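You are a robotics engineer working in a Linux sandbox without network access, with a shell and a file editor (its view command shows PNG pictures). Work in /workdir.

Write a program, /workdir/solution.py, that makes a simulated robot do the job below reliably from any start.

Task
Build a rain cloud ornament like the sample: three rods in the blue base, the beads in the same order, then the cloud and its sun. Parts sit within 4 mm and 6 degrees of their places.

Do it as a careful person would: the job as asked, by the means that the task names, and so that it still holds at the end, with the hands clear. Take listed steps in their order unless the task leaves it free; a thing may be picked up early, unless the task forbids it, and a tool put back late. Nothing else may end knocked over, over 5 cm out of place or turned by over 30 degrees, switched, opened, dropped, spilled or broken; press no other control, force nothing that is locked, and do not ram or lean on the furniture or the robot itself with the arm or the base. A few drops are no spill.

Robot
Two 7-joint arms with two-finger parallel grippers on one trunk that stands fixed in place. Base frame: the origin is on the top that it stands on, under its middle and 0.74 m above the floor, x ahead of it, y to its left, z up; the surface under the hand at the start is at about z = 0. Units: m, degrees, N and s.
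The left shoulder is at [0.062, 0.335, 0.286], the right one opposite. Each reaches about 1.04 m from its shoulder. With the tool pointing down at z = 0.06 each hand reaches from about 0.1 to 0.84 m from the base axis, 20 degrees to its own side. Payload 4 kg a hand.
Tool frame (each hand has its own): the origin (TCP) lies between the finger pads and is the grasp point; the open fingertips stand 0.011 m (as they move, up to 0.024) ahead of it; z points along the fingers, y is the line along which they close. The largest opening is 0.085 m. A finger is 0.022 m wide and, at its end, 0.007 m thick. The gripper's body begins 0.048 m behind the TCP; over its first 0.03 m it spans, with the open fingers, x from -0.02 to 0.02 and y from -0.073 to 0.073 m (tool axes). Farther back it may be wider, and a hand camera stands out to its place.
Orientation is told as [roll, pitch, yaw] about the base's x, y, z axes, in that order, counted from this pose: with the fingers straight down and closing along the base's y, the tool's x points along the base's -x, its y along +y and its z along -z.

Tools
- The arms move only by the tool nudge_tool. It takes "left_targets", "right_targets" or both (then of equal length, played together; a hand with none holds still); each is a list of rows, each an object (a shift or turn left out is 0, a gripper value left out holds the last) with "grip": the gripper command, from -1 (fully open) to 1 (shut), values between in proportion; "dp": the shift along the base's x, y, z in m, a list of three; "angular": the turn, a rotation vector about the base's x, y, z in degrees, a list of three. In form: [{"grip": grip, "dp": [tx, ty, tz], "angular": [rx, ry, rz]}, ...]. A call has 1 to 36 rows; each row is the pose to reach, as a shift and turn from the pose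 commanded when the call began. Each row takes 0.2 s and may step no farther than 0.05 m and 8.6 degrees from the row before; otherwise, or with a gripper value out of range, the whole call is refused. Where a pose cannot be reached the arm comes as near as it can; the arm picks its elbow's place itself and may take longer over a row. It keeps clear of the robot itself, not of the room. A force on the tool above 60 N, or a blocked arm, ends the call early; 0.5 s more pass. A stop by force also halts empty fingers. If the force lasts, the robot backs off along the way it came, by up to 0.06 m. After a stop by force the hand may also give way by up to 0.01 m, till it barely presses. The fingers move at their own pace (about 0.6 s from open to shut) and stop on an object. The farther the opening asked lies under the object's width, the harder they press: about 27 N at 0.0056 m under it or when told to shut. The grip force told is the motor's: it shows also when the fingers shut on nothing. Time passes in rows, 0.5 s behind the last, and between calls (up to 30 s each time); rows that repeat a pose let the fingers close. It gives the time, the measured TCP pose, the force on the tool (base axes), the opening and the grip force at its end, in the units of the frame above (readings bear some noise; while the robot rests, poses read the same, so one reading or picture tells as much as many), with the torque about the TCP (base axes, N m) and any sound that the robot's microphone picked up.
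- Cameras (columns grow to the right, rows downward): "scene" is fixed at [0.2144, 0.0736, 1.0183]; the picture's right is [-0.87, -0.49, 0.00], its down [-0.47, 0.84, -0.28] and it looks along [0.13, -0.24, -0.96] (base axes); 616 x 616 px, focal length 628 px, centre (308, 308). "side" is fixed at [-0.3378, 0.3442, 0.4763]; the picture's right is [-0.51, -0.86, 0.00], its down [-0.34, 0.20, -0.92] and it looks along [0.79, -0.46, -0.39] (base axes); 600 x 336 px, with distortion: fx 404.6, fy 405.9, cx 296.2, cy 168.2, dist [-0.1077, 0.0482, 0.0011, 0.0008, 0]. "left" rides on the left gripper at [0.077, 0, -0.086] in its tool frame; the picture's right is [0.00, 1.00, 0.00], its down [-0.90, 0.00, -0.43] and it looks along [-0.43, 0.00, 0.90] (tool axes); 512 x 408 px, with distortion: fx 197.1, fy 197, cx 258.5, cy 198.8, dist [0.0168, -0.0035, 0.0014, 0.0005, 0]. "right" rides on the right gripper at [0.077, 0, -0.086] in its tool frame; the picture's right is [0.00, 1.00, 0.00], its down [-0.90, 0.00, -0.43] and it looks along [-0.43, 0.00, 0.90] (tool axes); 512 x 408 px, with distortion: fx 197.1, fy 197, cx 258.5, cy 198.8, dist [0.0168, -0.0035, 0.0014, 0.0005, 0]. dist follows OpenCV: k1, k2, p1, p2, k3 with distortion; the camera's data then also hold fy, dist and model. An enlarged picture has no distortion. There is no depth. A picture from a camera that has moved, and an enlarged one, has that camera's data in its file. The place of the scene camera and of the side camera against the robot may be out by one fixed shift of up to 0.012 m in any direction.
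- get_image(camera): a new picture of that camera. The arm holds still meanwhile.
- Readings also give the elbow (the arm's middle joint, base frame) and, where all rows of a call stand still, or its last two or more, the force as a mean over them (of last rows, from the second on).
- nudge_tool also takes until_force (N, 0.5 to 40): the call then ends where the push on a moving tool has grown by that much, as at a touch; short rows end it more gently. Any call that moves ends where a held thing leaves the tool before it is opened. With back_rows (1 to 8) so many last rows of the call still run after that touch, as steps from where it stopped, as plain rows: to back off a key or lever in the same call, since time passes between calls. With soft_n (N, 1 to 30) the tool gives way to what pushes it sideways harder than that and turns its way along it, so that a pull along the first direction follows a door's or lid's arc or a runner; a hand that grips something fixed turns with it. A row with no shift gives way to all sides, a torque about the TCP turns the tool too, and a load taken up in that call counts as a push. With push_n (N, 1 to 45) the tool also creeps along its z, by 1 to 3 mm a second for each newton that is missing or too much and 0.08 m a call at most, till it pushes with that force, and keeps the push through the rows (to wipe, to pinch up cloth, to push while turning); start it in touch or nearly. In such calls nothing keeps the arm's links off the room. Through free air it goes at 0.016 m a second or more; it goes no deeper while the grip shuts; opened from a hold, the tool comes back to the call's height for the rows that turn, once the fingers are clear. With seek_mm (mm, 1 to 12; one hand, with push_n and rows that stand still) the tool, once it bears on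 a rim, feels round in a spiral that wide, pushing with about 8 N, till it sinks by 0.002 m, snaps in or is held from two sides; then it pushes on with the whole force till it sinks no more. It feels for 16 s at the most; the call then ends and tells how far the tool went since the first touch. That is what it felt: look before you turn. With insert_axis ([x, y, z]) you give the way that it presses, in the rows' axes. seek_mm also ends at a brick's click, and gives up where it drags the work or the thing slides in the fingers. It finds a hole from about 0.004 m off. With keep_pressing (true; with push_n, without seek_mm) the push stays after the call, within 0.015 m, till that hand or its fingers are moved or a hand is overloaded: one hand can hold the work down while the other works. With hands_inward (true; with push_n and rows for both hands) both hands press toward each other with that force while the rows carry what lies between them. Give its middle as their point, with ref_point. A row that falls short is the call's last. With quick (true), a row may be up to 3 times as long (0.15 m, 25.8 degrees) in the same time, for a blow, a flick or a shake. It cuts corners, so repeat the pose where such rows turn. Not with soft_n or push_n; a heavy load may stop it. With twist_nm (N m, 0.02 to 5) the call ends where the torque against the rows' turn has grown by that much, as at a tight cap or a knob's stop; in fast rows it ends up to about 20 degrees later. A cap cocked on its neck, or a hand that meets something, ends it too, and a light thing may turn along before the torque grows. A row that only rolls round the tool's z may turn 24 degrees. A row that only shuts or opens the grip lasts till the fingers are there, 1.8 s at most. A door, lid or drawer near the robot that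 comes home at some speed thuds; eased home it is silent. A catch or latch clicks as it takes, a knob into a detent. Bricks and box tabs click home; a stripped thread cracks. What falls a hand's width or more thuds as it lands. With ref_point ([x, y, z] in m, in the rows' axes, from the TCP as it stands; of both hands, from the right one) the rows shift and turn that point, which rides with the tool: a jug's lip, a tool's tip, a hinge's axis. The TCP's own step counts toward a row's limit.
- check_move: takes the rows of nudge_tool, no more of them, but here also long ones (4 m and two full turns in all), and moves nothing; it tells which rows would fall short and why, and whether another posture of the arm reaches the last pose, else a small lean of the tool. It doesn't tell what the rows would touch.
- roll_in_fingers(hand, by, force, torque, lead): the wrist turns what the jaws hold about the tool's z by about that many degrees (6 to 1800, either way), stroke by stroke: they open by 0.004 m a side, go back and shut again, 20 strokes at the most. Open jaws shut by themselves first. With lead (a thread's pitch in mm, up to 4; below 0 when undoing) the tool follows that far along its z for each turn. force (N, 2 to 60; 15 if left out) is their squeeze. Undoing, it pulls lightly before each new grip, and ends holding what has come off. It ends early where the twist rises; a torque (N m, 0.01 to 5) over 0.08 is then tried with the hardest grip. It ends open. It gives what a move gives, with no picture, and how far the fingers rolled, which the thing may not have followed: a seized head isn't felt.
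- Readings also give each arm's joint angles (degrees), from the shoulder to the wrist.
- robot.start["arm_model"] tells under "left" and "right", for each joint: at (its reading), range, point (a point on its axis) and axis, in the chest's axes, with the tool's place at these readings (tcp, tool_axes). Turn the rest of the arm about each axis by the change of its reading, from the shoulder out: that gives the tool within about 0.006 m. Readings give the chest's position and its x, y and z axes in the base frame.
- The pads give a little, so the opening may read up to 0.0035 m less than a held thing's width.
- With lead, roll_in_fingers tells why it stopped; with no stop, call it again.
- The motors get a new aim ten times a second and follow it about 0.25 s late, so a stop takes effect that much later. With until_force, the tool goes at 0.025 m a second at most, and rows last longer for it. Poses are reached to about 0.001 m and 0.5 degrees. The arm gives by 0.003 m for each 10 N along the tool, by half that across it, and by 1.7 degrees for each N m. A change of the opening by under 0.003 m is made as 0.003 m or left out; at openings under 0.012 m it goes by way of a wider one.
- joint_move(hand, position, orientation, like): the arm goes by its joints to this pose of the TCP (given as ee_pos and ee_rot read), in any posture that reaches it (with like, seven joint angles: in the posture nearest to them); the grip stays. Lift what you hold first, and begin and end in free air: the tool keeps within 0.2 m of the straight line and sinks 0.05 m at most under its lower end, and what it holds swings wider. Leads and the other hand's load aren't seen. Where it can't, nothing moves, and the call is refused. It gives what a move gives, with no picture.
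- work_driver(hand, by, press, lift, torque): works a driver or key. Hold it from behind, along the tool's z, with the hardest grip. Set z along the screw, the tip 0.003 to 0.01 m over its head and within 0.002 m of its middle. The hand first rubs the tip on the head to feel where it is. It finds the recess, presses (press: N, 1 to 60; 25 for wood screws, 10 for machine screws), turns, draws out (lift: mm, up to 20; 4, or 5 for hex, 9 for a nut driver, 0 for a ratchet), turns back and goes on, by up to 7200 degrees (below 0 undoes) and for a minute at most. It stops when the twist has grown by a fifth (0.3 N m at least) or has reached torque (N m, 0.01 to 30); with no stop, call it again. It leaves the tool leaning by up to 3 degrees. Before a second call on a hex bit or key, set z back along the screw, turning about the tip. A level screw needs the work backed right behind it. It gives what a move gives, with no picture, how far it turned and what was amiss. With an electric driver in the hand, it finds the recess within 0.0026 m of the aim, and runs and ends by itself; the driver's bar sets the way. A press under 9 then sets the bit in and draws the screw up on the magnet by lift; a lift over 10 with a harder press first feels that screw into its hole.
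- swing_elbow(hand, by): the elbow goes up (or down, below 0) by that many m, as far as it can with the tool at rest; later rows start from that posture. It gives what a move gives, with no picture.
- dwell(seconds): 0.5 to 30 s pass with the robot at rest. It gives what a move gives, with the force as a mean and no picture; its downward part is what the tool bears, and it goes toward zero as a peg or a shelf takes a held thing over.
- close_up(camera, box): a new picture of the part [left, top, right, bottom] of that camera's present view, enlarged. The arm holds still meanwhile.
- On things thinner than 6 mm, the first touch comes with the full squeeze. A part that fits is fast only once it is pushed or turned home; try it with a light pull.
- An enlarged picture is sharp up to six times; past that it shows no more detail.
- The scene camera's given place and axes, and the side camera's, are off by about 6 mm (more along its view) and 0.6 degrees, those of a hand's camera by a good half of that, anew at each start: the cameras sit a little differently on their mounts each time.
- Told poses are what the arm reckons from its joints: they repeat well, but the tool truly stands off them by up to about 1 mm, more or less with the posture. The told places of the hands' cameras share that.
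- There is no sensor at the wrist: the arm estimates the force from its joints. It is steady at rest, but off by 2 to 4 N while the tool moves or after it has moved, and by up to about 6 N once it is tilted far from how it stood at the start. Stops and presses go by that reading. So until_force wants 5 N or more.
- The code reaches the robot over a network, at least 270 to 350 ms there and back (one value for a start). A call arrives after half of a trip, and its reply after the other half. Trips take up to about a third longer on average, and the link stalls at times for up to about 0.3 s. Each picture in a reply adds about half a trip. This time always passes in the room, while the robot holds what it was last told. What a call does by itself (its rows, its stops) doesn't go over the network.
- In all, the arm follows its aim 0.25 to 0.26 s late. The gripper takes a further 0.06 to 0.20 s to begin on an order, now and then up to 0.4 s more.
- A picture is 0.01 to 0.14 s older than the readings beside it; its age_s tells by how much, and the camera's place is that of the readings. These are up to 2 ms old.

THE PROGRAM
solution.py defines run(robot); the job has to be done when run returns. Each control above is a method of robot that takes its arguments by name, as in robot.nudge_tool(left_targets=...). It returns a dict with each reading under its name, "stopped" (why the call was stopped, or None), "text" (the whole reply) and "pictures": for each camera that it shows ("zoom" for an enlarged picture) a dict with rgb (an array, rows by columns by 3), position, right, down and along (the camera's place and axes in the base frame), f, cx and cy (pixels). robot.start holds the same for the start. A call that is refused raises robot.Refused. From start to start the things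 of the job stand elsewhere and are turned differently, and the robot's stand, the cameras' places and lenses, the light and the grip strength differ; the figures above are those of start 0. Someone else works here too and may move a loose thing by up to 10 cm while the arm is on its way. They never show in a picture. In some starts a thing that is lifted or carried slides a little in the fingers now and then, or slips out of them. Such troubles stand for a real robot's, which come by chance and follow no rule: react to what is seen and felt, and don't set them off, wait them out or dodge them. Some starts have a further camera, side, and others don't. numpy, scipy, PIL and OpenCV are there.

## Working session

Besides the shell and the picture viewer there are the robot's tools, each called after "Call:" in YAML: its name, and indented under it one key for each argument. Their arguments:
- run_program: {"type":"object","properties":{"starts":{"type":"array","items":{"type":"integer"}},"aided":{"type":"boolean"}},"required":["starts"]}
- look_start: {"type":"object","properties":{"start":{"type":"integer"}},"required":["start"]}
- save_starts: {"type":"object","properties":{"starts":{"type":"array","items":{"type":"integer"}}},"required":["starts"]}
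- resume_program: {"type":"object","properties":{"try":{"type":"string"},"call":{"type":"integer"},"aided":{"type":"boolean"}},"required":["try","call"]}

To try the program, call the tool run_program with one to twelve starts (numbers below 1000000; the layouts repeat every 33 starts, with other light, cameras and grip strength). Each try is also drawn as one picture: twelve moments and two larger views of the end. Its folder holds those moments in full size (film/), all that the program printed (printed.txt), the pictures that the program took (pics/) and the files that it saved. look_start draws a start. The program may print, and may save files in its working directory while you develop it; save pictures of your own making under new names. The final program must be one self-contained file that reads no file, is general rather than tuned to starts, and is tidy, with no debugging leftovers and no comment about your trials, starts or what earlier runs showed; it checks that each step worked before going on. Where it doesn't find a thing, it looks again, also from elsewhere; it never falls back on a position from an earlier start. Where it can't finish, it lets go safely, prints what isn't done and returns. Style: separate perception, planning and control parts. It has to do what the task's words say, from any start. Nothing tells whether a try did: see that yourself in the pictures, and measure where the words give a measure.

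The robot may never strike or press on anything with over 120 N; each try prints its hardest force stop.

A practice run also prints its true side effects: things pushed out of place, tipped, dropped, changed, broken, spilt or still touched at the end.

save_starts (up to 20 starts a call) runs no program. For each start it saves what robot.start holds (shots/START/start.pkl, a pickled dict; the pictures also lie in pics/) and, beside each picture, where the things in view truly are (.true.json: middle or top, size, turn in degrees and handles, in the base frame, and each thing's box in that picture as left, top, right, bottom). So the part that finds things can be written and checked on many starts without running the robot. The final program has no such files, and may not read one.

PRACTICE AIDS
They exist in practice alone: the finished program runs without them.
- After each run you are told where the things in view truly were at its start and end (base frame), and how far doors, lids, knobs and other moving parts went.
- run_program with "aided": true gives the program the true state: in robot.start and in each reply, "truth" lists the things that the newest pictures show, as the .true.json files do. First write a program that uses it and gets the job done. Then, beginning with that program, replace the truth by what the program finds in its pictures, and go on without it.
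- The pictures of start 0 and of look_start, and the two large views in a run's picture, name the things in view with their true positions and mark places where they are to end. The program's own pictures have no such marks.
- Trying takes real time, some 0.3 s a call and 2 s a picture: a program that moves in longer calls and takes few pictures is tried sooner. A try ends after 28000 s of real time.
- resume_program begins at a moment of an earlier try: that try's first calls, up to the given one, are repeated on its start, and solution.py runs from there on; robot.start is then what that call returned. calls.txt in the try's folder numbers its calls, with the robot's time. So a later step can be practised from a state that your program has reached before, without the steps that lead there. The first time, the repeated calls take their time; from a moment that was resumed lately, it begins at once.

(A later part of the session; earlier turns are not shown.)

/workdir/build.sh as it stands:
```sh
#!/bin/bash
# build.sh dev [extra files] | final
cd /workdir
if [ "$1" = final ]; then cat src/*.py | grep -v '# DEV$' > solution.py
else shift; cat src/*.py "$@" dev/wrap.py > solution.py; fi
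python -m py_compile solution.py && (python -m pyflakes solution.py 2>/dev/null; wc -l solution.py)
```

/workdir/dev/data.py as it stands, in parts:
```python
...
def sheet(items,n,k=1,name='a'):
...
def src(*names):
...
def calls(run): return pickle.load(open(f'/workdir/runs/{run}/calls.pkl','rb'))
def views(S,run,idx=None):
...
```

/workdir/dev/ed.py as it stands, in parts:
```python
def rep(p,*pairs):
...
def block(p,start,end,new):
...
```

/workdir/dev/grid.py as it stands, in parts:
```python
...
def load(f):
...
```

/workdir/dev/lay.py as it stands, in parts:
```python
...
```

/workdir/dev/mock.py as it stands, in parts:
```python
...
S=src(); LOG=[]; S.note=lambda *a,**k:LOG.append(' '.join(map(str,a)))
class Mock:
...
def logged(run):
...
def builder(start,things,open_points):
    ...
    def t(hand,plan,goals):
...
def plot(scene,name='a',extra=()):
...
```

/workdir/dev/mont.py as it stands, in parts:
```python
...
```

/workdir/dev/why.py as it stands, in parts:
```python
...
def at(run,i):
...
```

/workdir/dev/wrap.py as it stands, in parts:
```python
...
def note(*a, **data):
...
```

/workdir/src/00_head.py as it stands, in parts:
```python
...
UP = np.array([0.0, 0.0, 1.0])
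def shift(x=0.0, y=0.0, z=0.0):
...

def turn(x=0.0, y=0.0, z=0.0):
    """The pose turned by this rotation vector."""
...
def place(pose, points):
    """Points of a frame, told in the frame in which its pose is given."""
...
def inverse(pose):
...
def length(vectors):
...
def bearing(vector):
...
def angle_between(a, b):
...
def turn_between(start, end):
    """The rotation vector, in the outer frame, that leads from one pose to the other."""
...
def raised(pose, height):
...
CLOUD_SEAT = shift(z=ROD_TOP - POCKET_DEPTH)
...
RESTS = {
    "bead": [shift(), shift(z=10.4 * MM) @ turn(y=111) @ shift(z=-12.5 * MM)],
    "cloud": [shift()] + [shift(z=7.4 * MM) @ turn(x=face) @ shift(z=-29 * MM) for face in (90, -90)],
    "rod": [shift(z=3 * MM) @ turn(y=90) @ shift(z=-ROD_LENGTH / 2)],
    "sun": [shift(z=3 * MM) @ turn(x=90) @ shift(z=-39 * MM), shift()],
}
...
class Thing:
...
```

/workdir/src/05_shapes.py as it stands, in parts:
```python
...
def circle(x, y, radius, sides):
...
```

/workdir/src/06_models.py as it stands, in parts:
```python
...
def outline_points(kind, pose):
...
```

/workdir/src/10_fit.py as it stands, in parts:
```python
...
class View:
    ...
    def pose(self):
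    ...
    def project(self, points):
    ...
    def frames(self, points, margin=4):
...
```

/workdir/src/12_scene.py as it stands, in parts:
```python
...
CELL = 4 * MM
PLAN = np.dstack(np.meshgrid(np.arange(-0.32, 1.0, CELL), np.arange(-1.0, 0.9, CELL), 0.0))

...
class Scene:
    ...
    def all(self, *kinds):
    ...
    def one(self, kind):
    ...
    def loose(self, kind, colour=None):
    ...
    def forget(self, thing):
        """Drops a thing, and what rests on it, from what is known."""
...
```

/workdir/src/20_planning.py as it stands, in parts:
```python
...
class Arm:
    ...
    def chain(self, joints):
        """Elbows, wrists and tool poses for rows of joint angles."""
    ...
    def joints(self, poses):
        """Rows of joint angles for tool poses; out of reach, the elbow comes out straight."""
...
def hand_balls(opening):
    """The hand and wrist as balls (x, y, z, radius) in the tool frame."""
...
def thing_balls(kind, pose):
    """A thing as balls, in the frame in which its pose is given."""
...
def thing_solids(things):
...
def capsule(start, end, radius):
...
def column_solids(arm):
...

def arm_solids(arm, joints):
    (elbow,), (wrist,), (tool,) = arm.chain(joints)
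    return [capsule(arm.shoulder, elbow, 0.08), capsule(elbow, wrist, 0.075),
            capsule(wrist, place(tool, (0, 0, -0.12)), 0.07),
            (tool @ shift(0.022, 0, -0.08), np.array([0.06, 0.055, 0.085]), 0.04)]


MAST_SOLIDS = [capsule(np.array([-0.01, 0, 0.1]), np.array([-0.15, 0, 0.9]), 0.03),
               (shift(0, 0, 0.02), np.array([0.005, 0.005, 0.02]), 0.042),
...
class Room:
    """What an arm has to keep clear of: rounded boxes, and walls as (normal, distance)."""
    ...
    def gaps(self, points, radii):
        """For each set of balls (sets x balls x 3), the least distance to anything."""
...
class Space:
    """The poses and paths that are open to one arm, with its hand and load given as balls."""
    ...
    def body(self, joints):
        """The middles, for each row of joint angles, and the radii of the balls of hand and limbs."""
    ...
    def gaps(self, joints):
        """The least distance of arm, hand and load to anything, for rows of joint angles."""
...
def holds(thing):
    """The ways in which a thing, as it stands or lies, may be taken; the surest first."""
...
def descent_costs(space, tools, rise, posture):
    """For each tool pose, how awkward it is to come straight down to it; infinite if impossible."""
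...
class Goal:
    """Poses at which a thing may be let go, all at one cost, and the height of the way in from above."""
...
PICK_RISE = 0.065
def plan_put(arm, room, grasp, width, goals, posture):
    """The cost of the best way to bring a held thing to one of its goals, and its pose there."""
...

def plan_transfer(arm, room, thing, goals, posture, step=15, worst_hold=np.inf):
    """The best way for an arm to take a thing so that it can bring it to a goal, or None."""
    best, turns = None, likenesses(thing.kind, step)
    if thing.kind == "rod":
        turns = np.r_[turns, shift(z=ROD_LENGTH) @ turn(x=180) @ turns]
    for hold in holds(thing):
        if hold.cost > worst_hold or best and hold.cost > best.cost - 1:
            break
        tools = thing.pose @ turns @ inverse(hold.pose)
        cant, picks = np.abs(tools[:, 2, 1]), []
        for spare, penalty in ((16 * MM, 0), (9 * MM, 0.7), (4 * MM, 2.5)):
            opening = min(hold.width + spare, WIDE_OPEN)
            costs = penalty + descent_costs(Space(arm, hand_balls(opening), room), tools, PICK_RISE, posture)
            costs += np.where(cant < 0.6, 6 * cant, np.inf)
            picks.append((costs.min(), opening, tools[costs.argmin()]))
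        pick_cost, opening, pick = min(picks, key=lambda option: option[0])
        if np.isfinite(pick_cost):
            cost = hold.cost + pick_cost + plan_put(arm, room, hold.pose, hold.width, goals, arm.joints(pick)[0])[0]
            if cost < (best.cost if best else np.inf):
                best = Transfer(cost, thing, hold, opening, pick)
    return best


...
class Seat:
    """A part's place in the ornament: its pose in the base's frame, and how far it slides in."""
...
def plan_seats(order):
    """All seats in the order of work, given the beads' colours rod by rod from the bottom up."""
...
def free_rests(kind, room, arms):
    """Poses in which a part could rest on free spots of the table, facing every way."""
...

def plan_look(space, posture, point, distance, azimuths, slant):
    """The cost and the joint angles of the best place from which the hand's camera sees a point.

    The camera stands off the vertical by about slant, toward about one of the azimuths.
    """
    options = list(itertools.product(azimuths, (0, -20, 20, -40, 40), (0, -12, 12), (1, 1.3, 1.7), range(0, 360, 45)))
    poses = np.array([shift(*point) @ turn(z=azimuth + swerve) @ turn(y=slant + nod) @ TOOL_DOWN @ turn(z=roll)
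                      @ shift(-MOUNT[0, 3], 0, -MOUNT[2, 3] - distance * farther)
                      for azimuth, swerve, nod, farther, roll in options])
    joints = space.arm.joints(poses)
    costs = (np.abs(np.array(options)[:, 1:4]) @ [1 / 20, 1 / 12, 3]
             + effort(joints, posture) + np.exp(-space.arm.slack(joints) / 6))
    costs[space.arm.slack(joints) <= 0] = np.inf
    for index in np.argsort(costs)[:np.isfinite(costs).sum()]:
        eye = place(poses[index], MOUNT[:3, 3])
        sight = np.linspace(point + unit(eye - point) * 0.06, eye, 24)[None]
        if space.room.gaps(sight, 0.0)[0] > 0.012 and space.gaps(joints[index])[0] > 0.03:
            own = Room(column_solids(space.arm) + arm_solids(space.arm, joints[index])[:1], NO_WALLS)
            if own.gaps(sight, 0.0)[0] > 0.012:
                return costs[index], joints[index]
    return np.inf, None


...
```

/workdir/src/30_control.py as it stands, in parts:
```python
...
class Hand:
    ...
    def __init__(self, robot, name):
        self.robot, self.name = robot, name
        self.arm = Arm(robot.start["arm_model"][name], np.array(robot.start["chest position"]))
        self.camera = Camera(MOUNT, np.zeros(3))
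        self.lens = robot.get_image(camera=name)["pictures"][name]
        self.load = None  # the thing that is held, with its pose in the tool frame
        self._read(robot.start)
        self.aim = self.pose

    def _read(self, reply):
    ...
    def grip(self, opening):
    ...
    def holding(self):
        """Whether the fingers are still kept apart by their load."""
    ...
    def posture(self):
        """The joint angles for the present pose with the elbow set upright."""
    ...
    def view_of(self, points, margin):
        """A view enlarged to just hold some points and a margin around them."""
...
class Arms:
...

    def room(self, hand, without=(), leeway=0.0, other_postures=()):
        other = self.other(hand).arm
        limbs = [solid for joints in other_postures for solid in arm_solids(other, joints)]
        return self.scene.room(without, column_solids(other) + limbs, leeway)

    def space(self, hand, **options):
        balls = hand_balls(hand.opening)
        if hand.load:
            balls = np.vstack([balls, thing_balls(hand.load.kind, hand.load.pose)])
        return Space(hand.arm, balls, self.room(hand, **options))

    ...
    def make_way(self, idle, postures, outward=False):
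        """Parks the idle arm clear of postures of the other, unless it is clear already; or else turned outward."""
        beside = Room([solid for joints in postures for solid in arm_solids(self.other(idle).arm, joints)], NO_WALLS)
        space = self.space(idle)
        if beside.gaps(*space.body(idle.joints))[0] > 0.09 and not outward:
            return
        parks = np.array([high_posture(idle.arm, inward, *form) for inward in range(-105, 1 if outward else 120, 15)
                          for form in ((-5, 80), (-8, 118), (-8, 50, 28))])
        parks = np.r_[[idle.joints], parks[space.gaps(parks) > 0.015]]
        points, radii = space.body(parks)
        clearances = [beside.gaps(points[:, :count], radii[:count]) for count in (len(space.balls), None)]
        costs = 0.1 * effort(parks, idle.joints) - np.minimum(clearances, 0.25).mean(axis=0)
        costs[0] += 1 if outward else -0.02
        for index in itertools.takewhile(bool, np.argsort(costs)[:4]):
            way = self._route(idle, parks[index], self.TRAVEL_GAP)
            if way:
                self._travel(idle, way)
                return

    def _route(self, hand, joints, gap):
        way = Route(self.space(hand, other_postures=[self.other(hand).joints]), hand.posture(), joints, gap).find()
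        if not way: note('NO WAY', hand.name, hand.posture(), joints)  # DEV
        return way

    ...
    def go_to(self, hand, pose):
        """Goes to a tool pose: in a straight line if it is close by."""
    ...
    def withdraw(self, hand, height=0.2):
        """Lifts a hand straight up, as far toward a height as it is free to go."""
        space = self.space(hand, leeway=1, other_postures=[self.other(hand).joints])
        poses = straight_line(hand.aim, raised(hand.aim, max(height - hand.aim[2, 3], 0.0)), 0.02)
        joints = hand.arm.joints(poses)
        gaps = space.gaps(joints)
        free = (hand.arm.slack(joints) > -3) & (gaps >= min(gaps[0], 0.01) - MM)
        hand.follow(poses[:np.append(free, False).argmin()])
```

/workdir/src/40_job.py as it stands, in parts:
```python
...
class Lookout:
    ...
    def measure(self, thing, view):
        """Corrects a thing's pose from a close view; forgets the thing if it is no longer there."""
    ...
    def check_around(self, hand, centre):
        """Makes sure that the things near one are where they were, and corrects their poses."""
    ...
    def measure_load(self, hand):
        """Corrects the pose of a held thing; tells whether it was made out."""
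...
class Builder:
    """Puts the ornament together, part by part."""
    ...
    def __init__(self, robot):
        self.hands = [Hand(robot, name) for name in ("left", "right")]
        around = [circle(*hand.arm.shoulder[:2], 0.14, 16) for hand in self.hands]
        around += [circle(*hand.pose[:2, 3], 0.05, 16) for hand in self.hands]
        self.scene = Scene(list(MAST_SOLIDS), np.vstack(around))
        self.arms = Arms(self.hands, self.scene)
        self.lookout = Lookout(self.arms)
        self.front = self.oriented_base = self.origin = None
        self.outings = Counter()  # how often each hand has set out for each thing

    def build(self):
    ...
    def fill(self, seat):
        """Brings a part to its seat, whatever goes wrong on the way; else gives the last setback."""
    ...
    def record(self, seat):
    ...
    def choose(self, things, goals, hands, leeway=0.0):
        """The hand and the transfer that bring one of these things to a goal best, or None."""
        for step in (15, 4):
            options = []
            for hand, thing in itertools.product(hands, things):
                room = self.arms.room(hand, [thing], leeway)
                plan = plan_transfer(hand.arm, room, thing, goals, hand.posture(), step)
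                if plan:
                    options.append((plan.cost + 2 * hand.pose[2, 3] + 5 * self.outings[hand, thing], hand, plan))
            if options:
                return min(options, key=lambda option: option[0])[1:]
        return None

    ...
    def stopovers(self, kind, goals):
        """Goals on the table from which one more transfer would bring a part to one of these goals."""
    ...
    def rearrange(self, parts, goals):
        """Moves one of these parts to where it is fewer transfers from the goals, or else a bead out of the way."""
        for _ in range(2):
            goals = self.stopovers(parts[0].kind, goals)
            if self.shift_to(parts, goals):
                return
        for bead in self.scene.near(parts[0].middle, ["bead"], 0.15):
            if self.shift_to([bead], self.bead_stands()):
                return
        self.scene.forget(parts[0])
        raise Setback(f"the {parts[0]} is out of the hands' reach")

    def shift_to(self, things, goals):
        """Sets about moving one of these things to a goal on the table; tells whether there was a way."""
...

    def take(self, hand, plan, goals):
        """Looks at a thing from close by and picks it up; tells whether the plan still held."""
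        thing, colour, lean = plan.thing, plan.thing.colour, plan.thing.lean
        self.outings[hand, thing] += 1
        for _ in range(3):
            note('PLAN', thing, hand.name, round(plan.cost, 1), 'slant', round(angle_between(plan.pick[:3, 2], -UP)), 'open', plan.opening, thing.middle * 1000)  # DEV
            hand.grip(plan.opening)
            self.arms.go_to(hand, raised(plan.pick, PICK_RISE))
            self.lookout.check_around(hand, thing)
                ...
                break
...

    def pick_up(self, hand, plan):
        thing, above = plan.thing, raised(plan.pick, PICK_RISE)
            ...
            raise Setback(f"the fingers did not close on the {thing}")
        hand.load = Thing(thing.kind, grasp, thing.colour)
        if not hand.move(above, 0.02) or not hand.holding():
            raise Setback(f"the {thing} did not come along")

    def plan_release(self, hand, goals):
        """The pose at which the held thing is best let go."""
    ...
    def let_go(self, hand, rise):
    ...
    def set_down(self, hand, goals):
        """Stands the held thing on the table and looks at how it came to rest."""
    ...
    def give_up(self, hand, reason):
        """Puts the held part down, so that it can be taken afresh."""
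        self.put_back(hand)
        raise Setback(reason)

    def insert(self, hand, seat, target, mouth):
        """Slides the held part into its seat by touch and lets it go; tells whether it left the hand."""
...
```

```bash
cd /workdir && python - <<'E'
import sys; sys.path.insert(0,'dev')
from why import *
c=calls('026_start138')
print(c[312]['reply']['text'].split('\n')[17:19])
b=at('026_start138',312); h=b.hands[1]
for i in (311,312,323,324,343,355,374,393,411,423,441,458,459,460):
    r=c[i]['reply']; h._read(r)
    balls=S.hand_balls(h.opening); pts=S.place(h.pose,balls[:,:3])
    out=[]
    for s in S.MAST_SOLIDS+S.column_solids(b.hands[0].arm):
        g=S.Room([s],S.NO_WALLS).gaps(pts[:,None],0.0)-balls[:,3]; out.append((round(g.min()*1000,1),(balls[g.argmin()]*1000).round().tolist()))
    sp=S.Space(h.arm,balls,S.Room(S.MAST_SOLIDS,S.NO_WALLS)); p,rr=sp.body(h.joints)
    g=S.Room(S.MAST_SOLIDS,S.NO_WALLS).gaps(p[0][-13:,None],0.0)-rr[-13:]
    print(i,round(h.opening*1000),(h.pose[:3,3]*1000).round(),out[:3],(g.min()*1000).round())
E
grep -l "meet the robot" runs/*/notes.txt | head; python - <<'E'
import sys; sys.path.insert(0,'/workdir/dev')
from data import *
for d in sorted(glob.glob('/workdir/runs/02*')):
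    try: c=calls(os.path.basename(d))
    except Exception as e: continue
    k=[i for i,x in enumerate(c) if 'meet the robot' in x['reply'].get('text','') or 'out of reach' in x['reply'].get('text','')]
    if k: print(os.path.basename(d),k,[l for l in c[k[0]]['reply']['text'].split('\n') if 'out of reach' in l][0][50:230])
E
```

```text
["right hand out of reach, approached as far as the arm can: row 1 (row 1: the arm would meet the robot's body; short by 0.003 m and 0.0 degrees)", "right joints allow a turn about the tool's z of: [80.0, -10.0]"]
311 42 [-48.  72.  64.] [(np.float64(6.3), [81.0, 0.0, -100.0, 21.0]), (np.float64(4.7), [10.0, -27.0, 22.0, 1.0]), (np.float64(12.7), [5.0, -46.0, -29.0, 10.0])] 21.0
312 42 [-48.  71.  63.] [(np.float64(6.2), [81.0, 0.0, -100.0, 21.0]), (np.float64(4.4), [10.0, -27.0, 22.0, 1.0]), (np.float64(12.6), [5.0, -46.0, -29.0, 10.0])] 21.0
323 42 [-47.  72.  64.] [(np.float64(16.0), [-5.0, 46.0, -29.0, 10.0]), (np.float64(5.0), [-10.0, 27.0, 22.0, 1.0]), (np.float64(13.2), [-5.0, 46.0, -29.0, 10.0])] 14.0
324 42 [-47.  72.  64.] [(np.float64(15.9), [-5.0, 46.0, -29.0, 10.0]), (np.float64(4.7), [-10.0, 27.0, 22.0, 1.0]), (np.float64(13.0), [-5.0, 46.0, -29.0, 10.0])] 14.0
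343 42 [-48.  72.  62.] [(np.float64(15.5), [-5.0, 46.0, -29.0, 10.0]), (np.float64(4.7), [-10.0, 27.0, 22.0, 1.0]), (np.float64(12.5), [-5.0, 46.0, -29.0, 10.0])] 15.0
355 42 [-48.  72.  63.] [(np.float64(15.6), [-5.0, 46.0, -29.0, 10.0]), (np.float64(5.1), [-10.0, 27.0, 22.0, 1.0]), (np.float64(12.7), [-5.0, 46.0, -29.0, 10.0])] 11.0
374 34 [-48.  72.  57.] [(np.float64(19.1), [-5.0, 42.0, -28.0, 10.0]), (np.float64(7.2), [0.0, 25.0, 10.0, 8.0]), (np.float64(14.9), [-5.0, 42.0, -28.0, 10.0])] 14.0
393 42 [-48.  72.  64.] [(np.float64(15.8), [-5.0, 46.0, -29.0, 10.0]), (np.float64(5.2), [-10.0, 27.0, 22.0, 1.0]), (np.float64(12.9), [-5.0, 46.0, -29.0, 10.0])] 18.0
411 34 [-48.  72.  58.] [(np.float64(18.1), [-5.0, 42.0, -28.0, 10.0]), (np.float64(6.7), [0.0, 25.0, 10.0, 8.0]), (np.float64(14.1), [-5.0, 42.0, -28.0, 10.0])] 15.0
423 34 [-47.  72.  58.] [(np.float64(17.9), [-5.0, 42.0, -28.0, 10.0]), (np.float64(6.7), [0.0, 25.0, 10.0, 8.0]), (np.float64(13.9), [-5.0, 42.0, -28.0, 10.0])] 13.0
441 42 [-47.  72.  64.] [(np.float64(15.7), [-5.0, 46.0, -29.0, 10.0]), (np.float64(4.4), [-10.0, 27.0, 22.0, 1.0]), (np.float64(12.7), [-5.0, 46.0, -29.0, 10.0])] 15.0
458 34 [-48.  72.  65.] [(np.float64(17.2), [-5.0, 42.0, -28.0, 10.0]), (np.float64(8.6), [-10.0, 24.0, 23.0, 1.0]), (np.float64(14.6), [-5.0, 42.0, -28.0, 10.0])] 15.0
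459 34 [-48.  72.  29.] [(np.float64(25.9), [-5.0, 52.0, -55.0, 10.0]), (np.float64(2.2), [-5.0, 42.0, -28.0, 10.0]), (np.float64(18.9), [-5.0, 49.0, -46.0, 10.0])] 13.0
460 23 [-48.  72.  29.] [(np.float64(26.8), [-5.0, 49.0, -55.0, 10.0]), (np.float64(4.8), [-5.0, 37.0, -27.0, 10.0]), (np.float64(20.7), [-5.0, 45.0, -46.0, 10.0])] 14.0
023_start100 [387] rm can: row 14 (row 14: the arm would meet the other arm; short by 0.011 m and 2.0 degrees)
023_start105 [375, 387] arm can: row 3 (row 3: the arm would meet the robot's body; short by 0.004 m and 0.0 degrees)
023_start109 [47] rm can: row 18 (row 18: the arm would meet the other arm; short by 0.016 m and 2.0 degrees)
024_start114 [386] arm can: row 2 (row 2: the arm would meet the other arm; short by 0.019 m and 0.0 degrees)
026_start138 [312, 324, 343, 355, 374, 393, 411, 423, 441] arm can: row 1 (row 1: the arm would meet the robot's body; short by 0.003 m and 0.0 degrees)
026_start147 [381] arm can: row 1 (row 1: the arm would meet the other arm; short by 0.009 m and 0.0 degrees)
```

```bash
cd /workdir && pkill -f monte.py; cat > /tmp/flat.py <<'E'
import sys; sys.path.insert(0,'/workdir/dev')
from mock import *
for s in range(100,133):
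    d=sorted(glob.glob(f'/workdir/runs/02[345]_start{s}'))[0]
    b=builder(*logged(os.path.basename(d)))
    base=b.scene.one('base')
    b.scene.things=[t for t in b.scene.things if t.kind not in('bead','rod','cloud')]
    seats=S.plan_seats([['blue']*3]*3)
    for x in seats[:12]: b.record(x)
    out=[]
    flat=S.Thing('cloud',S.RESTS['cloud'][1])
    for flip in (0,180):
        goals=S.Seat('cloud','',S.CLOUD_SEAT@S.turn(z=flip),S.POCKET_DEPTH).goals(base.pose)
        for h in b.hands:
            cs=[S.plan_put(h.arm,b.arms.room(h),hold.pose,hold.width,goals,h.posture())[0] for hold in S.holds(flat) if (flat.pose@S.inverse(hold.pose))[2,2]<0]
            out.append(f"{np.isfinite(cs).sum():2d}/{min(cs):4.1f}")
    print(s,s%33,(base.pose[:2,3]*1000).round(),round(S.bearing(base.pose[:3,0])),out,flush=True)
E
python /tmp/flat.py
```

```text
100 1 [ 391. -145.] -36 [' 2/ 1.9', ' 0/ inf', ' 0/ inf', ' 2/ 1.9']
101 2 [ 230. -130.] -49 [' 8/ 1.3', ' 0/ inf', ' 0/ inf', ' 0/ inf']
102 3 [190. 150.] 3 [' 5/ 1.1', ' 0/ inf', ' 2/ 4.0', ' 2/ 1.7']
103 4 [ 469. -173.] 6 [' 8/ 1.5', ' 2/ 2.1', ' 0/ inf', ' 7/ 1.7']
104 5 [ 438. -170.] 19 ['10/ 1.0', ' 6/ 1.6', ' 0/ inf', ' 8/ 1.7']
105 6 [368. 105.] -16 [' 0/ inf', ' 0/ inf', ' 4/ 2.3', ' 4/ 1.7']
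106 7 [ 275. -213.] -25 ['10/ 1.4', ' 2/ 4.4', ' 0/ inf', ' 2/ 2.0']
107 8 [313. -84.] 87 [' 0/ inf', ' 2/ 3.4', ' 0/ inf', ' 0/ inf']
108 9 [384. -62.] 4 ['10/ 1.5', ' 0/ inf', ' 0/ inf', ' 6/ 1.6']
109 10 [ 375. -362.] 65 [' 6/ 2.6', ' 4/ 1.1', ' 0/ inf', ' 0/ inf']
110 11 [ 329. -141.] -70 [' 0/ inf', ' 0/ inf', ' 0/ inf', ' 0/ inf']
111 12 [ 228. -227.] -172 [' 0/ inf', ' 4/ 1.6', ' 8/ 1.0', ' 6/ 1.9']
112 13 [ 149. -189.] -6 [' 8/ 1.0', ' 5/ 3.2', ' 0/ inf', ' 1/ 5.3']
113 14 [340. 219.] -10 [' 0/ inf', ' 0/ inf', ' 8/ 1.7', ' 4/ 1.7']
114 15 [329.  24.] 35 [' 0/ inf', ' 0/ inf', ' 0/ inf', ' 8/ 1.6']
115 16 [ 418. -115.] 155 [' 0/ inf', ' 4/ 1.6', ' 8/ 1.3', ' 0/ inf']
116 17 [ 365. -155.] 62 [' 0/ inf', ' 4/ 2.1', ' 0/ inf', ' 6/ 1.5']
117 18 [ 321. -239.] 75 [' 2/ 3.9', ' 2/ 1.3', ' 0/ inf', ' 2/ 2.9']
118 19 [ 360. -122.] -92 [' 0/ inf', ' 0/ inf', ' 0/ inf', ' 2/ 1.6']
119 20 [313. -95.] -75 [' 2/ 2.5', ' 0/ inf', ' 0/ inf', ' 0/ inf']
120 21 [ 414. -189.] -170 [' 0/ inf', '10/ 1.5', ' 9/ 1.6', ' 4/ 1.9']
121 22 [ 187. -196.] 136 [' 0/ inf', ' 0/ inf', '10/ 1.3', ' 0/ inf']
122 23 [ 257. -176.] -102 [' 0/ inf', ' 0/ inf', ' 0/ inf', ' 2/ 2.8']
123 24 [363. -88.] 39 [' 2/ 5.8', ' 6/ 2.0', ' 0/ inf', '10/ 1.6']
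124 25 [ 335. -117.] -61 [' 2/ 1.6', ' 0/ inf', ' 0/ inf', ' 0/ inf']
125 26 [ 385. -209.] -169 [' 0/ inf', '10/ 1.5', '10/ 1.0', ' 6/ 1.7']
126 27 [ 368. -119.] 57 [' 2/ 2.8', ' 6/ 2.0', ' 0/ inf', ' 4/ 1.2']
127 28 [ 297. -190.] 90 [' 0/ inf', ' 0/ inf', ' 0/ inf', ' 0/ inf']
128 29 [323. -77.] -101 [' 0/ inf', ' 2/ 1.6', ' 0/ inf', ' 2/ 4.1']
129 30 [ 292. -141.] -76 [' 2/ 2.3', ' 0/ inf', ' 0/ inf', ' 0/ inf']
130 31 [ 377. -131.] 149 [' 0/ inf', ' 2/ 1.9', ' 2/ 2.2', ' 0/ inf']
131 32 [275.   4.] -162 [' 0/ inf', ' 6/ 1.5', ' 0/ inf', ' 0/ inf']
132 0 [ 493. -104.] 179 [' 0/ inf', ' 6/ 1.8', '10/ 1.4', ' 0/ inf']
```

```bash
cd /workdir && ls runs/026_start131 runs/026_start131/film | head -40; python - <<'E'
import sys; sys.path.insert(0,'/workdir/dev')
from data import *
S=src(); S.note=lambda *a,**k:None
p=np.array([-0.349,0.07,0.011]); items=[]
for e in views(S,'026_start131',range(345,470)):
    if e['view'].frames(p):
        im=e['pic']['rgb'].copy(); q=e['view'].project(p[None])[0]; cv2.circle(im,(int(q[0]),int(q[1])),20,(255,0,0),1); items.append((im,str(e['i'])))
print(len(items)); sheet(items[:6],3,0.8)
E
```

```text
runs/026_start131:
calls.pkl
calls.txt
film
film.png
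notes.txt
pics
printed.txt
solution.py

runs/026_start131/film:
00_0s.png
01_41s.png
02_86s.png
03_108s.png
04_153s.png
05_213s.png
06_297s.png
07_412s.png
08_569s.png
09_666s.png
10_782s.png
11_872s.png
3
```

View /workdir/view/a.png

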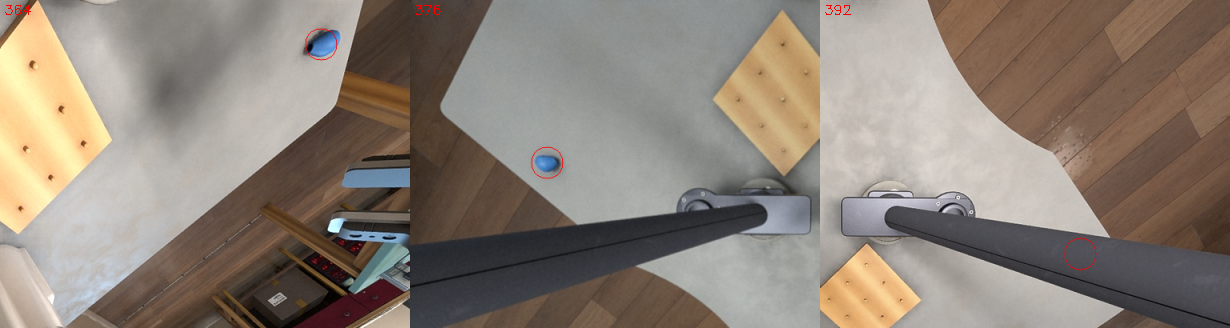

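```bash
cd /workdir && cp -r src /tmp/src_026 && cat dev/ed.py && cat dev/job_flat.py && python - <<'E'
import sys; sys.path.insert(0,'dev')
from ed import *
rep('12_scene.py','np.arange(-0.32, 1.0, CELL)','np.arange(-0.6, 1.0, CELL)')
rep('20_planning.py',
'''def plan_transfer(arm, room, thing, goals, posture, step=15, worst_hold=np.inf):
    """The best way for an arm to take a thing so that it can bring it to a goal, or None."""''',
'''def repetition(tools, misses):
    """A cost for tool poses that are at the place of picks that failed; it is higher for being turned alike."""
    costs = np.zeros(len(tools))
    for miss in misses:
        alike = (np.abs((tools[:, :3, :3] * miss[:3, :3]).sum(axis=1)) > 0.98).all(axis=1)
        costs += (length(tools[:, :3, 3] - miss[:3, 3]) < 0.025) * (3 + 3 * alike)
    return costs


def plan_transfer(arm, room, thing, goals, posture, step=15, worst_hold=np.inf, misses=()):
    """The best way for an arm to take a thing so that it can bring it to a goal, or None."""''',
'''            costs += np.where(cant < 0.6, 6 * cant, np.inf)
''','''            costs += np.where(cant < 0.6, 6 * cant, np.inf) + repetition(tools, misses)
''')
rep('30_control.py',
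'''        self.load = None  # the thing that is held, with its pose in the tool frame
''','''        self.load = None  # the thing that is held, with its pose in the tool frame
        self.misses = []  # tool poses of the picks that have failed
''',
'''        other = self.other(hand).arm
        limbs = [solid for joints in other_postures for solid in arm_solids(other, joints)]
        return self.scene.room(without, column_solids(other) + limbs, leeway)''',
'''        """What a hand has to keep clear of; that includes the other arm while it holds something out."""
        other = self.other(hand)
        postures = other_postures or [other.joints] * bool(other.load)
        limbs = [solid for joints in postures for solid in arm_solids(other.arm, joints)]
        return self.scene.room(without, column_solids(other.arm) + limbs, leeway)''',
'''        if beside.gaps(*space.body(idle.joints))[0] > 0.09 and not outward:''',
'''        if idle.load or beside.gaps(*space.body(idle.joints))[0] > 0.09 and not outward:''')
E
grep -n "FALLEN\|RESTING" src/10_fit.py src/06_models.py; sed -n 1,237p src/10_fit.py | grep -n "^def \|^class \|    def " 
```

```text
def rep(p,*pairs):
    p='/workdir/src/'+p; s=open(p).read()
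    for a,b in zip(pairs[::2],pairs[1::2]):
        assert s.count(a)==1,(p,s.count(a),a[:80]); s=s.replace(a,b)
    open(p,'w').write(s)
def block(p,start,end,new):
    p='/workdir/src/'+p; s=open(p).read(); assert s.count(start)==1,(p,s.count(start),start)
    i=s.index(start); j=s.index(end,i+1) if end else len(s); open(p,'w').write(s[:i]+new+s[j:])


_done = set(); _line_up = Builder.line_up; _seats = plan_seats
def plan_seats(order): return [s for s in _seats(order) if s.kind in ('rod', 'cloud')]
def _slip(self, hand, seat):
    base = self.scene.one('base').pose
    if seat.kind == 'cloud' and not _done:
        _done.add(1); rng = np.random.default_rng(int(abs(base[0, 3]) * 1e6))
        for rod in range(3): self.scene.fixed += thing_solids([Thing('bead', base @ bead_seat(rod, k)) for k in range(3)])
        spot = free_spots(self.scene.room(), [h.arm for h in self.hands], 1)[0]
        for _ in range(200):
            tool = spot @ turn(z=rng.uniform(0, 360)) @ shift(z=0.025) @ turn(x=rng.choice([-40, 40])) @ inverse(hand.load.pose)
            if np.isfinite(descent_costs(self.arms.space(hand), tool[None], 0.065, hand.posture())[0]): break
        self.arms.go_to(hand, tool); hand.grip(0.07); hand.move(raised(tool, 0.065))
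        hand.grip(0.0); raise Setback(f'DEV DROP {seat}')
    return _line_up(self, hand, seat)
Builder.line_up = _slip
src/10_fit.py:177:RESTING = Freedom((50, 50, 1), (0.2, 0.2, 20))
src/10_fit.py:178:FALLEN = Freedom((50, 50, 15), (12, 12, 20))
9:class Camera:
15:def sample_at(image, pixels):
21:def in_the_open(eye, points, balls):
29:class View:
32:    def __init__(self, picture, camera, opening, tcp):
44:    def _find_edges(self, image):
57:    def spread_edges(self, blur):
66:    def pose(self):
69:    def project(self, points):
73:    def scale(self, point):
77:    def frames(self, points, margin=4):
81:    def shows(self, points):
86:    def past(self, things):
95:    def without_edges(self, things):
105:    def by_tint(self):
112:    def tones(self, points):
117:def visible_edges(shape, pose, view):
135:def drawn(view, pose, points, directions):
143:def nearest_edges(view, pixels, normals, doubled, reach):
157:class Match:
164:def best_first(matches):
170:class Freedom:
181:def best_offset(shape, pose, views, offsets, step):
196:def refine(shape, guess, views, freedom, offset=(0, 0, 0), slack=2 * MM):
203:    def posed(amounts):
225:def grid(reach, step, axes=np.eye(3)[:2]):
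231:def locate(shape, guesses, views, freedom, reach, step, axes=np.eye(3)[:2]):
```

```bash
cd /workdir && python - <<'E'
import sys; sys.path.insert(0,'dev')
from ed import *
block('30_control.py','    def room(self, hand, without','    def space(self, hand','''    def room(self, hand, without=(), leeway=0.0, other_posture=None):
        """What a hand has to keep clear of. The other arm counts if it is given a posture or holds something."""
        other = self.other(hand)
        solids = column_solids(other.arm)
        if other.load or other_posture is not None:
            solids += arm_solids(other.arm, other.joints if other_posture is None else other_posture, other.load)
        return self.scene.room(without, solids, leeway)

''')
rep('30_control.py',
'self.space(hand, other_postures=[self.other(hand).joints]), hand','self.space(hand, other_posture=self.other(hand).joints), hand',
'leeway=1, other_postures=[self.other(hand).joints])','leeway=1, other_posture=self.other(hand).joints)')
block('20_planning.py','def arm_solids(','MAST_SOLIDS =','''def arm_solids(arm, joints, load=None):
    (elbow,), (wrist,), (tool,) = arm.chain(joints)
    return [capsule(arm.shoulder, elbow, 0.08), capsule(elbow, wrist, 0.075),
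            capsule(wrist, place(tool, (0, 0, -0.12)), 0.07),
            (tool @ shift(0.022, 0, -0.08), np.array([0.06, 0.055, 0.085]), 0.04),
            *thing_solids([Thing(load.kind, tool @ load.pose)] if load else [])]


''')
rep('40_job.py',
'''        self.outings = Counter()  # how often each hand has set out for each thing
''','',
'''                plan = plan_transfer(hand.arm, room, thing, goals, hand.posture(), step)
                if plan:
                    options.append((plan.cost + 2 * hand.pose[2, 3] + 5 * self.outings[hand, thing], hand, plan))''',
'''                plan = plan_transfer(hand.arm, room, thing, goals, hand.posture(), step, misses=hand.misses)
                if plan:
                    options.append((plan.cost + 2 * hand.pose[2, 3], hand, plan))''',
'''            if self.shift_to(parts, goals):
                return
''','''            if self.shift_to(parts, goals) or parts[0].kind == "cloud" and self.relay_to(parts[0], goals):
                return
''',
'''        hand.load = Thing(thing.kind, grasp, thing.colour)
''','''        hand.load = Thing(thing.kind, grasp, thing.colour)
        if self.arms.other(hand).load:
            self.let_go(self.arms.other(hand), 0.0)
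            self.origin = raised(self.origin, -self.origin[2, 3])
''')
block('40_job.py','    def take(self, hand, plan, goals)','    def pick_up(','''    def relay_to(self, part, goals):
        """The same with both hands: one holds the part upright in the air, and the other takes it from there."""
        rests = free_rests(part.kind, self.scene.room(), [hand.arm for hand in self.hands])
        aloft = np.array([raised(rest, height) for rest in rests if rest[2, 2] > 0.7 for height in (0.1, 0.18, 0.26)])
        choice = len(aloft) and self.choose([part], [Goal(aloft, 0, 0)], self.hands)
        if choice and self.take(*choice, [Goal(aloft, 0, 0)]):
            giver, taker = choice[0], self.arms.other(choice[0])
            offered = self.hold_out(giver, aloft)
            second = offered and self.choose([offered], lifted(offered), [taker], 0.005)
            if not second or not self.take(*second, lifted(offered)):
                self.give_up(giver, f"the {part} could not be handed over")
            self.set_down(taker, goals)
        return bool(choice)

    def hold_out(self, giver, poses):
        """Brings a load to one of some poses at which the other hand can take it; gives it as it then is."""
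        taker, kind, options = self.arms.other(giver), giver.load.kind, []
        tools = poses @ inverse(giver.load.pose)
        costs = descent_costs(self.arms.space(giver, leeway=0.005), tools, 0, giver.posture())
        for index in np.flatnonzero(np.isfinite(costs)):
            room = self.arms.room(taker, other_posture=giver.arm.joints(tools[index]))
            offered = Thing(kind, poses[index])
            plan = plan_transfer(taker.arm, room, offered, lifted(offered), taker.posture())
            if plan:
                options.append((costs[index] + plan.cost, index))
        note('hold out', len(options), np.isfinite(costs).sum(), options and round(min(options)[0], 1))  # DEV
        if not options:
            return None
        self.arms.go_to(giver, tools[min(options)[1]])
        self.lookout.measure_load(giver)
        return Thing(kind, giver.aim @ giver.load.pose)

    def take(self, hand, plan, goals):
        """Looks at a thing from close by and picks it up; tells whether the plan still held."""
        thing, colour, lean = plan.thing, plan.thing.colour, plan.thing.lean
        try:
            for _ in range(3):
                note('PLAN', thing, hand.name, round(plan.cost, 1), 'slant', round(angle_between(plan.pick[:3, 2], -UP)), 'open', plan.opening, thing.middle * 1000)  # DEV
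                hand.grip(plan.opening)
                self.arms.go_to(hand, raised(plan.pick, PICK_RISE))
                self.lookout.check_around(hand, thing)
                self.lookout.measure(thing, hand.view_of(outline_points(thing.kind, thing.pose), 0.014))
                choice = self.choose([thing], goals, [hand], 0.005)
                if not choice or thing.colour != colour or abs(thing.lean - lean) > 30:
                    return False
                plan = choice[1]
                if length(turn_between(hand.aim, plan.pick)) < 8:
                    break
            self.scene.forget(thing)
            self.pick_up(hand, plan)
            return True
        finally:
            if not hand.load or not hand.holding():
                hand.misses.append(plan.pick)

''')
rep('20_planning.py','''def plan_look(''','''def lifted(thing):
    """Goals that ask no more than that a thing is lifted."""
    return [Goal(raised(thing.pose, PICK_RISE)[None], 0, 0)]


def plan_look(''')
E
cat > dev/monte_flat.py <<'E'
import sys; sys.path.insert(0,'/workdir/dev')
from mock import *
def case(seed):
    rng=np.random.default_rng(seed); s=100+seed%33
    d=sorted(glob.glob(f'/workdir/runs/02[345]_start{s}'))[0]
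    b=builder(*logged(os.path.basename(d))); base=b.scene.one('base'); c0=b.scene.one('cloud').pose[:3,3]
    b.scene.things=[t for t in b.scene.things if t.kind not in('bead','rod','cloud')]
    seats=S.plan_seats([['blue']*3]*3)
    for x in seats[:12]: b.record(x)
    room=b.scene.room(extra=S.column_solids(b.hands[0].arm)+S.column_solids(b.hands[1].arm))
    while True:
        p=c0+(base.pose[:3,3]-c0)*rng.random()+rng.normal(0,.04,3)
        pose=S.shift(p[0],p[1])@S.turn(z=rng.uniform(0,360))@S.RESTS['cloud'][1+(seed//33)%2]
        bl=S.thing_balls('cloud',pose)
        if room.gaps(bl[None,:,:3],bl[:,3])[0]>.002: break
    b.scene.things.append(S.Thing('cloud',pose)); b.front=-1
    return b,seats[12],s
if __name__=='__main__':
  for seed in range(*map(int,sys.argv[1:])):
    LOG.clear(); t0=time.time(); b,seat,s=case(seed); b.ATTEMPTS=2
    r=b.fill(seat)
    print(seed,s,round(time.time()-t0),r,'picks',sum(l.startswith('grip') for l in LOG),[l[:50] for l in LOG if l.startswith(('SETBACK','NO WAY','hold out'))][:4],flush=True)
E
nproc; for k in 0 1; do (OMP_NUM_THREADS=1 timeout 560 python dev/monte_flat.py $k 66 2 > /tmp/mf$k 2>&1 &); done; sleep 400; cat /tmp/mf0 /tmp/mf1 | grep -v "None picks 1 \[\]"; cat /tmp/mf? | wc -l
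```

```text
2
0 100 17 None picks 2 []
2 102 19 None picks 2 []
10 110 18 None picks 3 ['hold out 11 12 5.6']
12 112 22 None picks 2 []
14 114 33 the cloud could not be handed over picks 2 ['hold out 0 10 []', 'SETBACK the cloud could not be handed over', 'hold out 0 10 []', 'SETBACK the cloud could not be handed over']
16 116 15 None picks 2 []
18 118 42 the cloud could not be handed over picks 2 ['hold out 0 20 []', 'SETBACK the cloud could not be handed over', 'hold out 0 20 []', 'SETBACK the cloud could not be handed over']
22 122 39 the cloud could not be handed over picks 2 ['hold out 0 17 []', 'SETBACK the cloud could not be handed over', 'hold out 0 17 []', 'SETBACK the cloud could not be handed over']
24 124 15 None picks 2 []
26 126 15 None picks 2 []
34 101 32 the cloud could not be handed over picks 2 ['hold out 0 12 []', 'SETBACK the cloud could not be handed over', 'hold out 0 12 []', 'SETBACK the cloud could not be handed over']
40 107 17 None picks 2 []
42 109 32 the cloud could not be handed over picks 2 ['hold out 0 11 []', 'SETBACK the cloud could not be handed over', 'hold out 0 11 []', 'SETBACK the cloud could not be handed over']
50 117 30 the cloud could not be handed over picks 2 ['hold out 0 8 []', 'SETBACK the cloud could not be handed over', 'hold out 0 8 []', 'SETBACK the cloud could not be handed over']
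52 119 35 the cloud could not be handed over picks 2 ['hold out 0 17 []', 'SETBACK the cloud could not be handed over', 'hold out 0 17 []', 'SETBACK the cloud could not be handed over']
5 105 34 the cloud could not be handed over picks 2 ['hold out 0 17 []', 'SETBACK the cloud could not be handed over', 'hold out 0 17 []', 'SETBACK the cloud could not be handed over']
7 107 16 None picks 2 []
9 109 15 None picks 2 []
13 113 21 None picks 3 ['hold out 5 9 5.9']
15 115 13 None picks 2 []
21 121 26 the cloud could not be handed over picks 2 ['hold out 0 14 []', 'SETBACK the cloud could not be handed over', 'hold out 0 14 []', 'SETBACK the cloud could not be handed over']
27 127 26 the cloud could not be handed over picks 2 ['hold out 0 6 []', 'SETBACK the cloud could not be handed over', 'hold out 0 6 []', 'SETBACK the cloud could not be handed over']
37 104 16 None picks 2 []
41 108 15 None picks 2 []
43 110 35 no cloud was found picks 0 ["SETBACK the cloud is out of the hands' reach"]
49 116 15 None picks 2 []
55 122 40 the cloud could not be handed over picks 2 ['hold out 0 18 []', 'SETBACK the cloud could not be handed over', 'hold out 0 18 []', 'SETBACK the cloud could not be handed over']
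59 126 16 None picks 2 []
60
```

```bash
cd /workdir && python - <<'E'
import sys; sys.path.insert(0,'dev')
from ed import *
rep('20_planning.py','''            (tool @ shift(0.022, 0, -0.08), np.array([0.06, 0.055, 0.085]), 0.04),
''','''            (tool @ shift(0.022, 0, -0.135), np.array([0.06, 0.04, 0.03]), 0.04),
            (tool @ shift(0, 0, -0.03), np.array([0.0, 0.06, 0.04]), 0.028),
''')
E
pkill -f monte_flat; for k in 0 1; do (OMP_NUM_THREADS=1 timeout 560 python dev/monte_flat.py $k 66 2 > /tmp/mf$k 2>&1 &); done; sleep 5; while pgrep -f monte_flat >/dev/null; do sleep 5; done; cat /tmp/mf0 /tmp/mf1 | grep -v "None picks [12] \[\]"; cat /tmp/mf? | wc -l
```

```text
10 110 18 None picks 3 ['hold out 11 12 3.0']
14 114 28 None picks 3 ['hold out 5 10 7.4', 'NO WAY left [ 79.15  74.71  -0.    73.62  73.54  9', 'NO WAY left [ 79.15  74.71  -0.    73.62  73.54  9']
18 118 22 None picks 3 ['hold out 20 20 5.4']
22 122 19 None picks 3 ['hold out 15 17 4.4']
34 101 16 None picks 3 ['hold out 11 12 5.4']
42 109 16 None picks 3 ['hold out 11 11 3.3']
50 117 17 None picks 3 ['hold out 6 8 5.5']
52 119 20 None picks 3 ['hold out 15 17 5.9']
62 129 19 None picks 3 ['hold out 16 21 6.1']
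64 131 12 None picks 3 ['hold out 7 7 3.3']
5 105 18 None picks 3 ['hold out 16 17 5.6']
13 113 17 None picks 3 ['hold out 5 9 3.4']
21 121 16 None picks 3 ['hold out 7 14 5.8']
27 127 12 None picks 3 ['hold out 6 6 8.4']
43 110 34 no cloud was found picks 0 ["SETBACK the cloud is out of the hands' reach"]
55 122 40 the cloud could not be handed over picks 2 ['hold out 0 18 []', 'SETBACK the cloud could not be handed over', 'hold out 0 18 []', 'SETBACK the cloud could not be handed over']
66
```

```bash
cd /workdir && python - <<'E'
import sys; sys.path.insert(0,'dev')
from ed import *
rep('40_job.py','''        """Puts the held part down, so that it can be taken afresh."""
''','''        """Puts the held part down, so that it can be taken afresh and in another way."""
        hand.misses.append(self.origin @ inverse(hand.load.pose))
''')
E
python dev/monte_flat.py 55 56; python - <<'E'
import sys; sys.path.insert(0,'/workdir/dev')
from monte_flat import *
from why import why
b,seat,s=case(43); c=b.scene.one('cloud'); print(c.middle)
cv2.imwrite('/workdir/view/a.png',plot(b.scene,extra=S.column_solids(b.hands[0].arm)+S.column_solids(b.hands[1].arm)))
E
cat dev/job_flat.py > dev/job_relay.py; cat >> dev/job_relay.py <<'E'
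_fetch = Builder.fetch
def _f(self, seat):
    parts = self.scene.loose(seat.kind, seat.colour)
    if seat.kind == 'cloud' and parts and parts[0].lean > 45:
        note('FORCE RELAY', self.relay_to(parts[0], self.stopovers('cloud', seat.goals(self.scene.one('base').pose))))
    return _fetch(self, seat)
Builder.fetch = _f
E
./build.sh dev dev/job_relay.py
```

```text
55 122 39 the cloud could not be handed over picks 2 ['hold out 0 18 []', 'SETBACK the cloud could not be handed over', 'hold out 0 18 []', 'SETBACK the cloud could not be handed over']
[ 0.12 -0.42  0.01]
2326 solution.py
```

View /workdir/view/a.png

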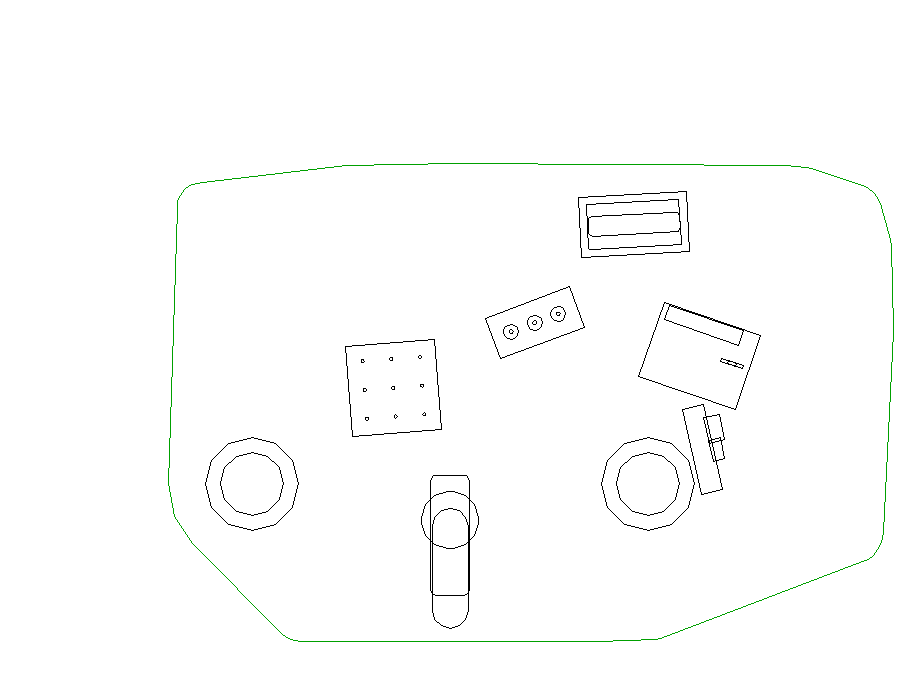

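```bash
cd /workdir && python - <<'E'
import sys; sys.path.insert(0,'/workdir/dev')
from monte_flat import *
b,seat,s=case(55); c=b.scene.one('cloud'); print(c.middle)
ho=b.hold_out
def f(giver,poses):
    print(giver.name,giver.load.pose, np.unique(poses[:,:2,3].round(2),axis=0))
    taker=b.arms.other(giver)
    tools=poses@S.inverse(giver.load.pose); costs=S.descent_costs(b.arms.space(giver),tools,0,giver.posture())
    for i in np.flatnonzero(np.isfinite(costs)):
        o=S.Thing('cloud',poses[i]); p=S.plan_transfer(taker.arm,b.scene.room(),o,S.lifted(o),taker.posture())
        print(poses[i][:3,3],round(S.bearing(poses[i][:3,0])),p and round(p.cost,1))
    raise SystemExit
b.hold_out=f; b.fill(seat)
E
```

```text
[ 0.13 -0.23  0.01]
left [[ 0.77 -0.64 -0.   -0.05]
 [-0.   -0.   -1.    0.02]
 [ 0.64  0.77 -0.   -0.01]
 [ 0.    0.    0.    1.  ]] [[ 0.17 -0.01]
 [ 0.31  0.26]
 [ 0.41 -0.09]]
[ 0.41 -0.09  0.1 ] -160 0.9
[ 0.41 -0.09  0.18] -160 0.8
[ 0.41 -0.09  0.26] -160 0.8
[ 0.41 -0.09  0.18] -120 0.8
[ 0.41 -0.09  0.18] -80 1.1
[ 0.41 -0.09  0.26] -80 1.1
[ 0.41 -0.09  0.18] -40 1.2
[ 0.41 -0.09  0.26] -40 1.3
[ 0.17 -0.01  0.1 ] 120 1.5
[ 0.17 -0.01  0.1 ] 160 1.6
[ 0.17 -0.01  0.18] 160 1.5
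[ 0.17 -0.01  0.26] 160 1.5
[0.31 0.26 0.1 ] 0 1.3
[0.31 0.26 0.18] 0 1.4
[0.31 0.26 0.26] 0 2.6
[0.31 0.26 0.1 ] 40 1.0
[0.31 0.26 0.18] 40 1.1
[0.31 0.26 0.26] 40 1.3
```

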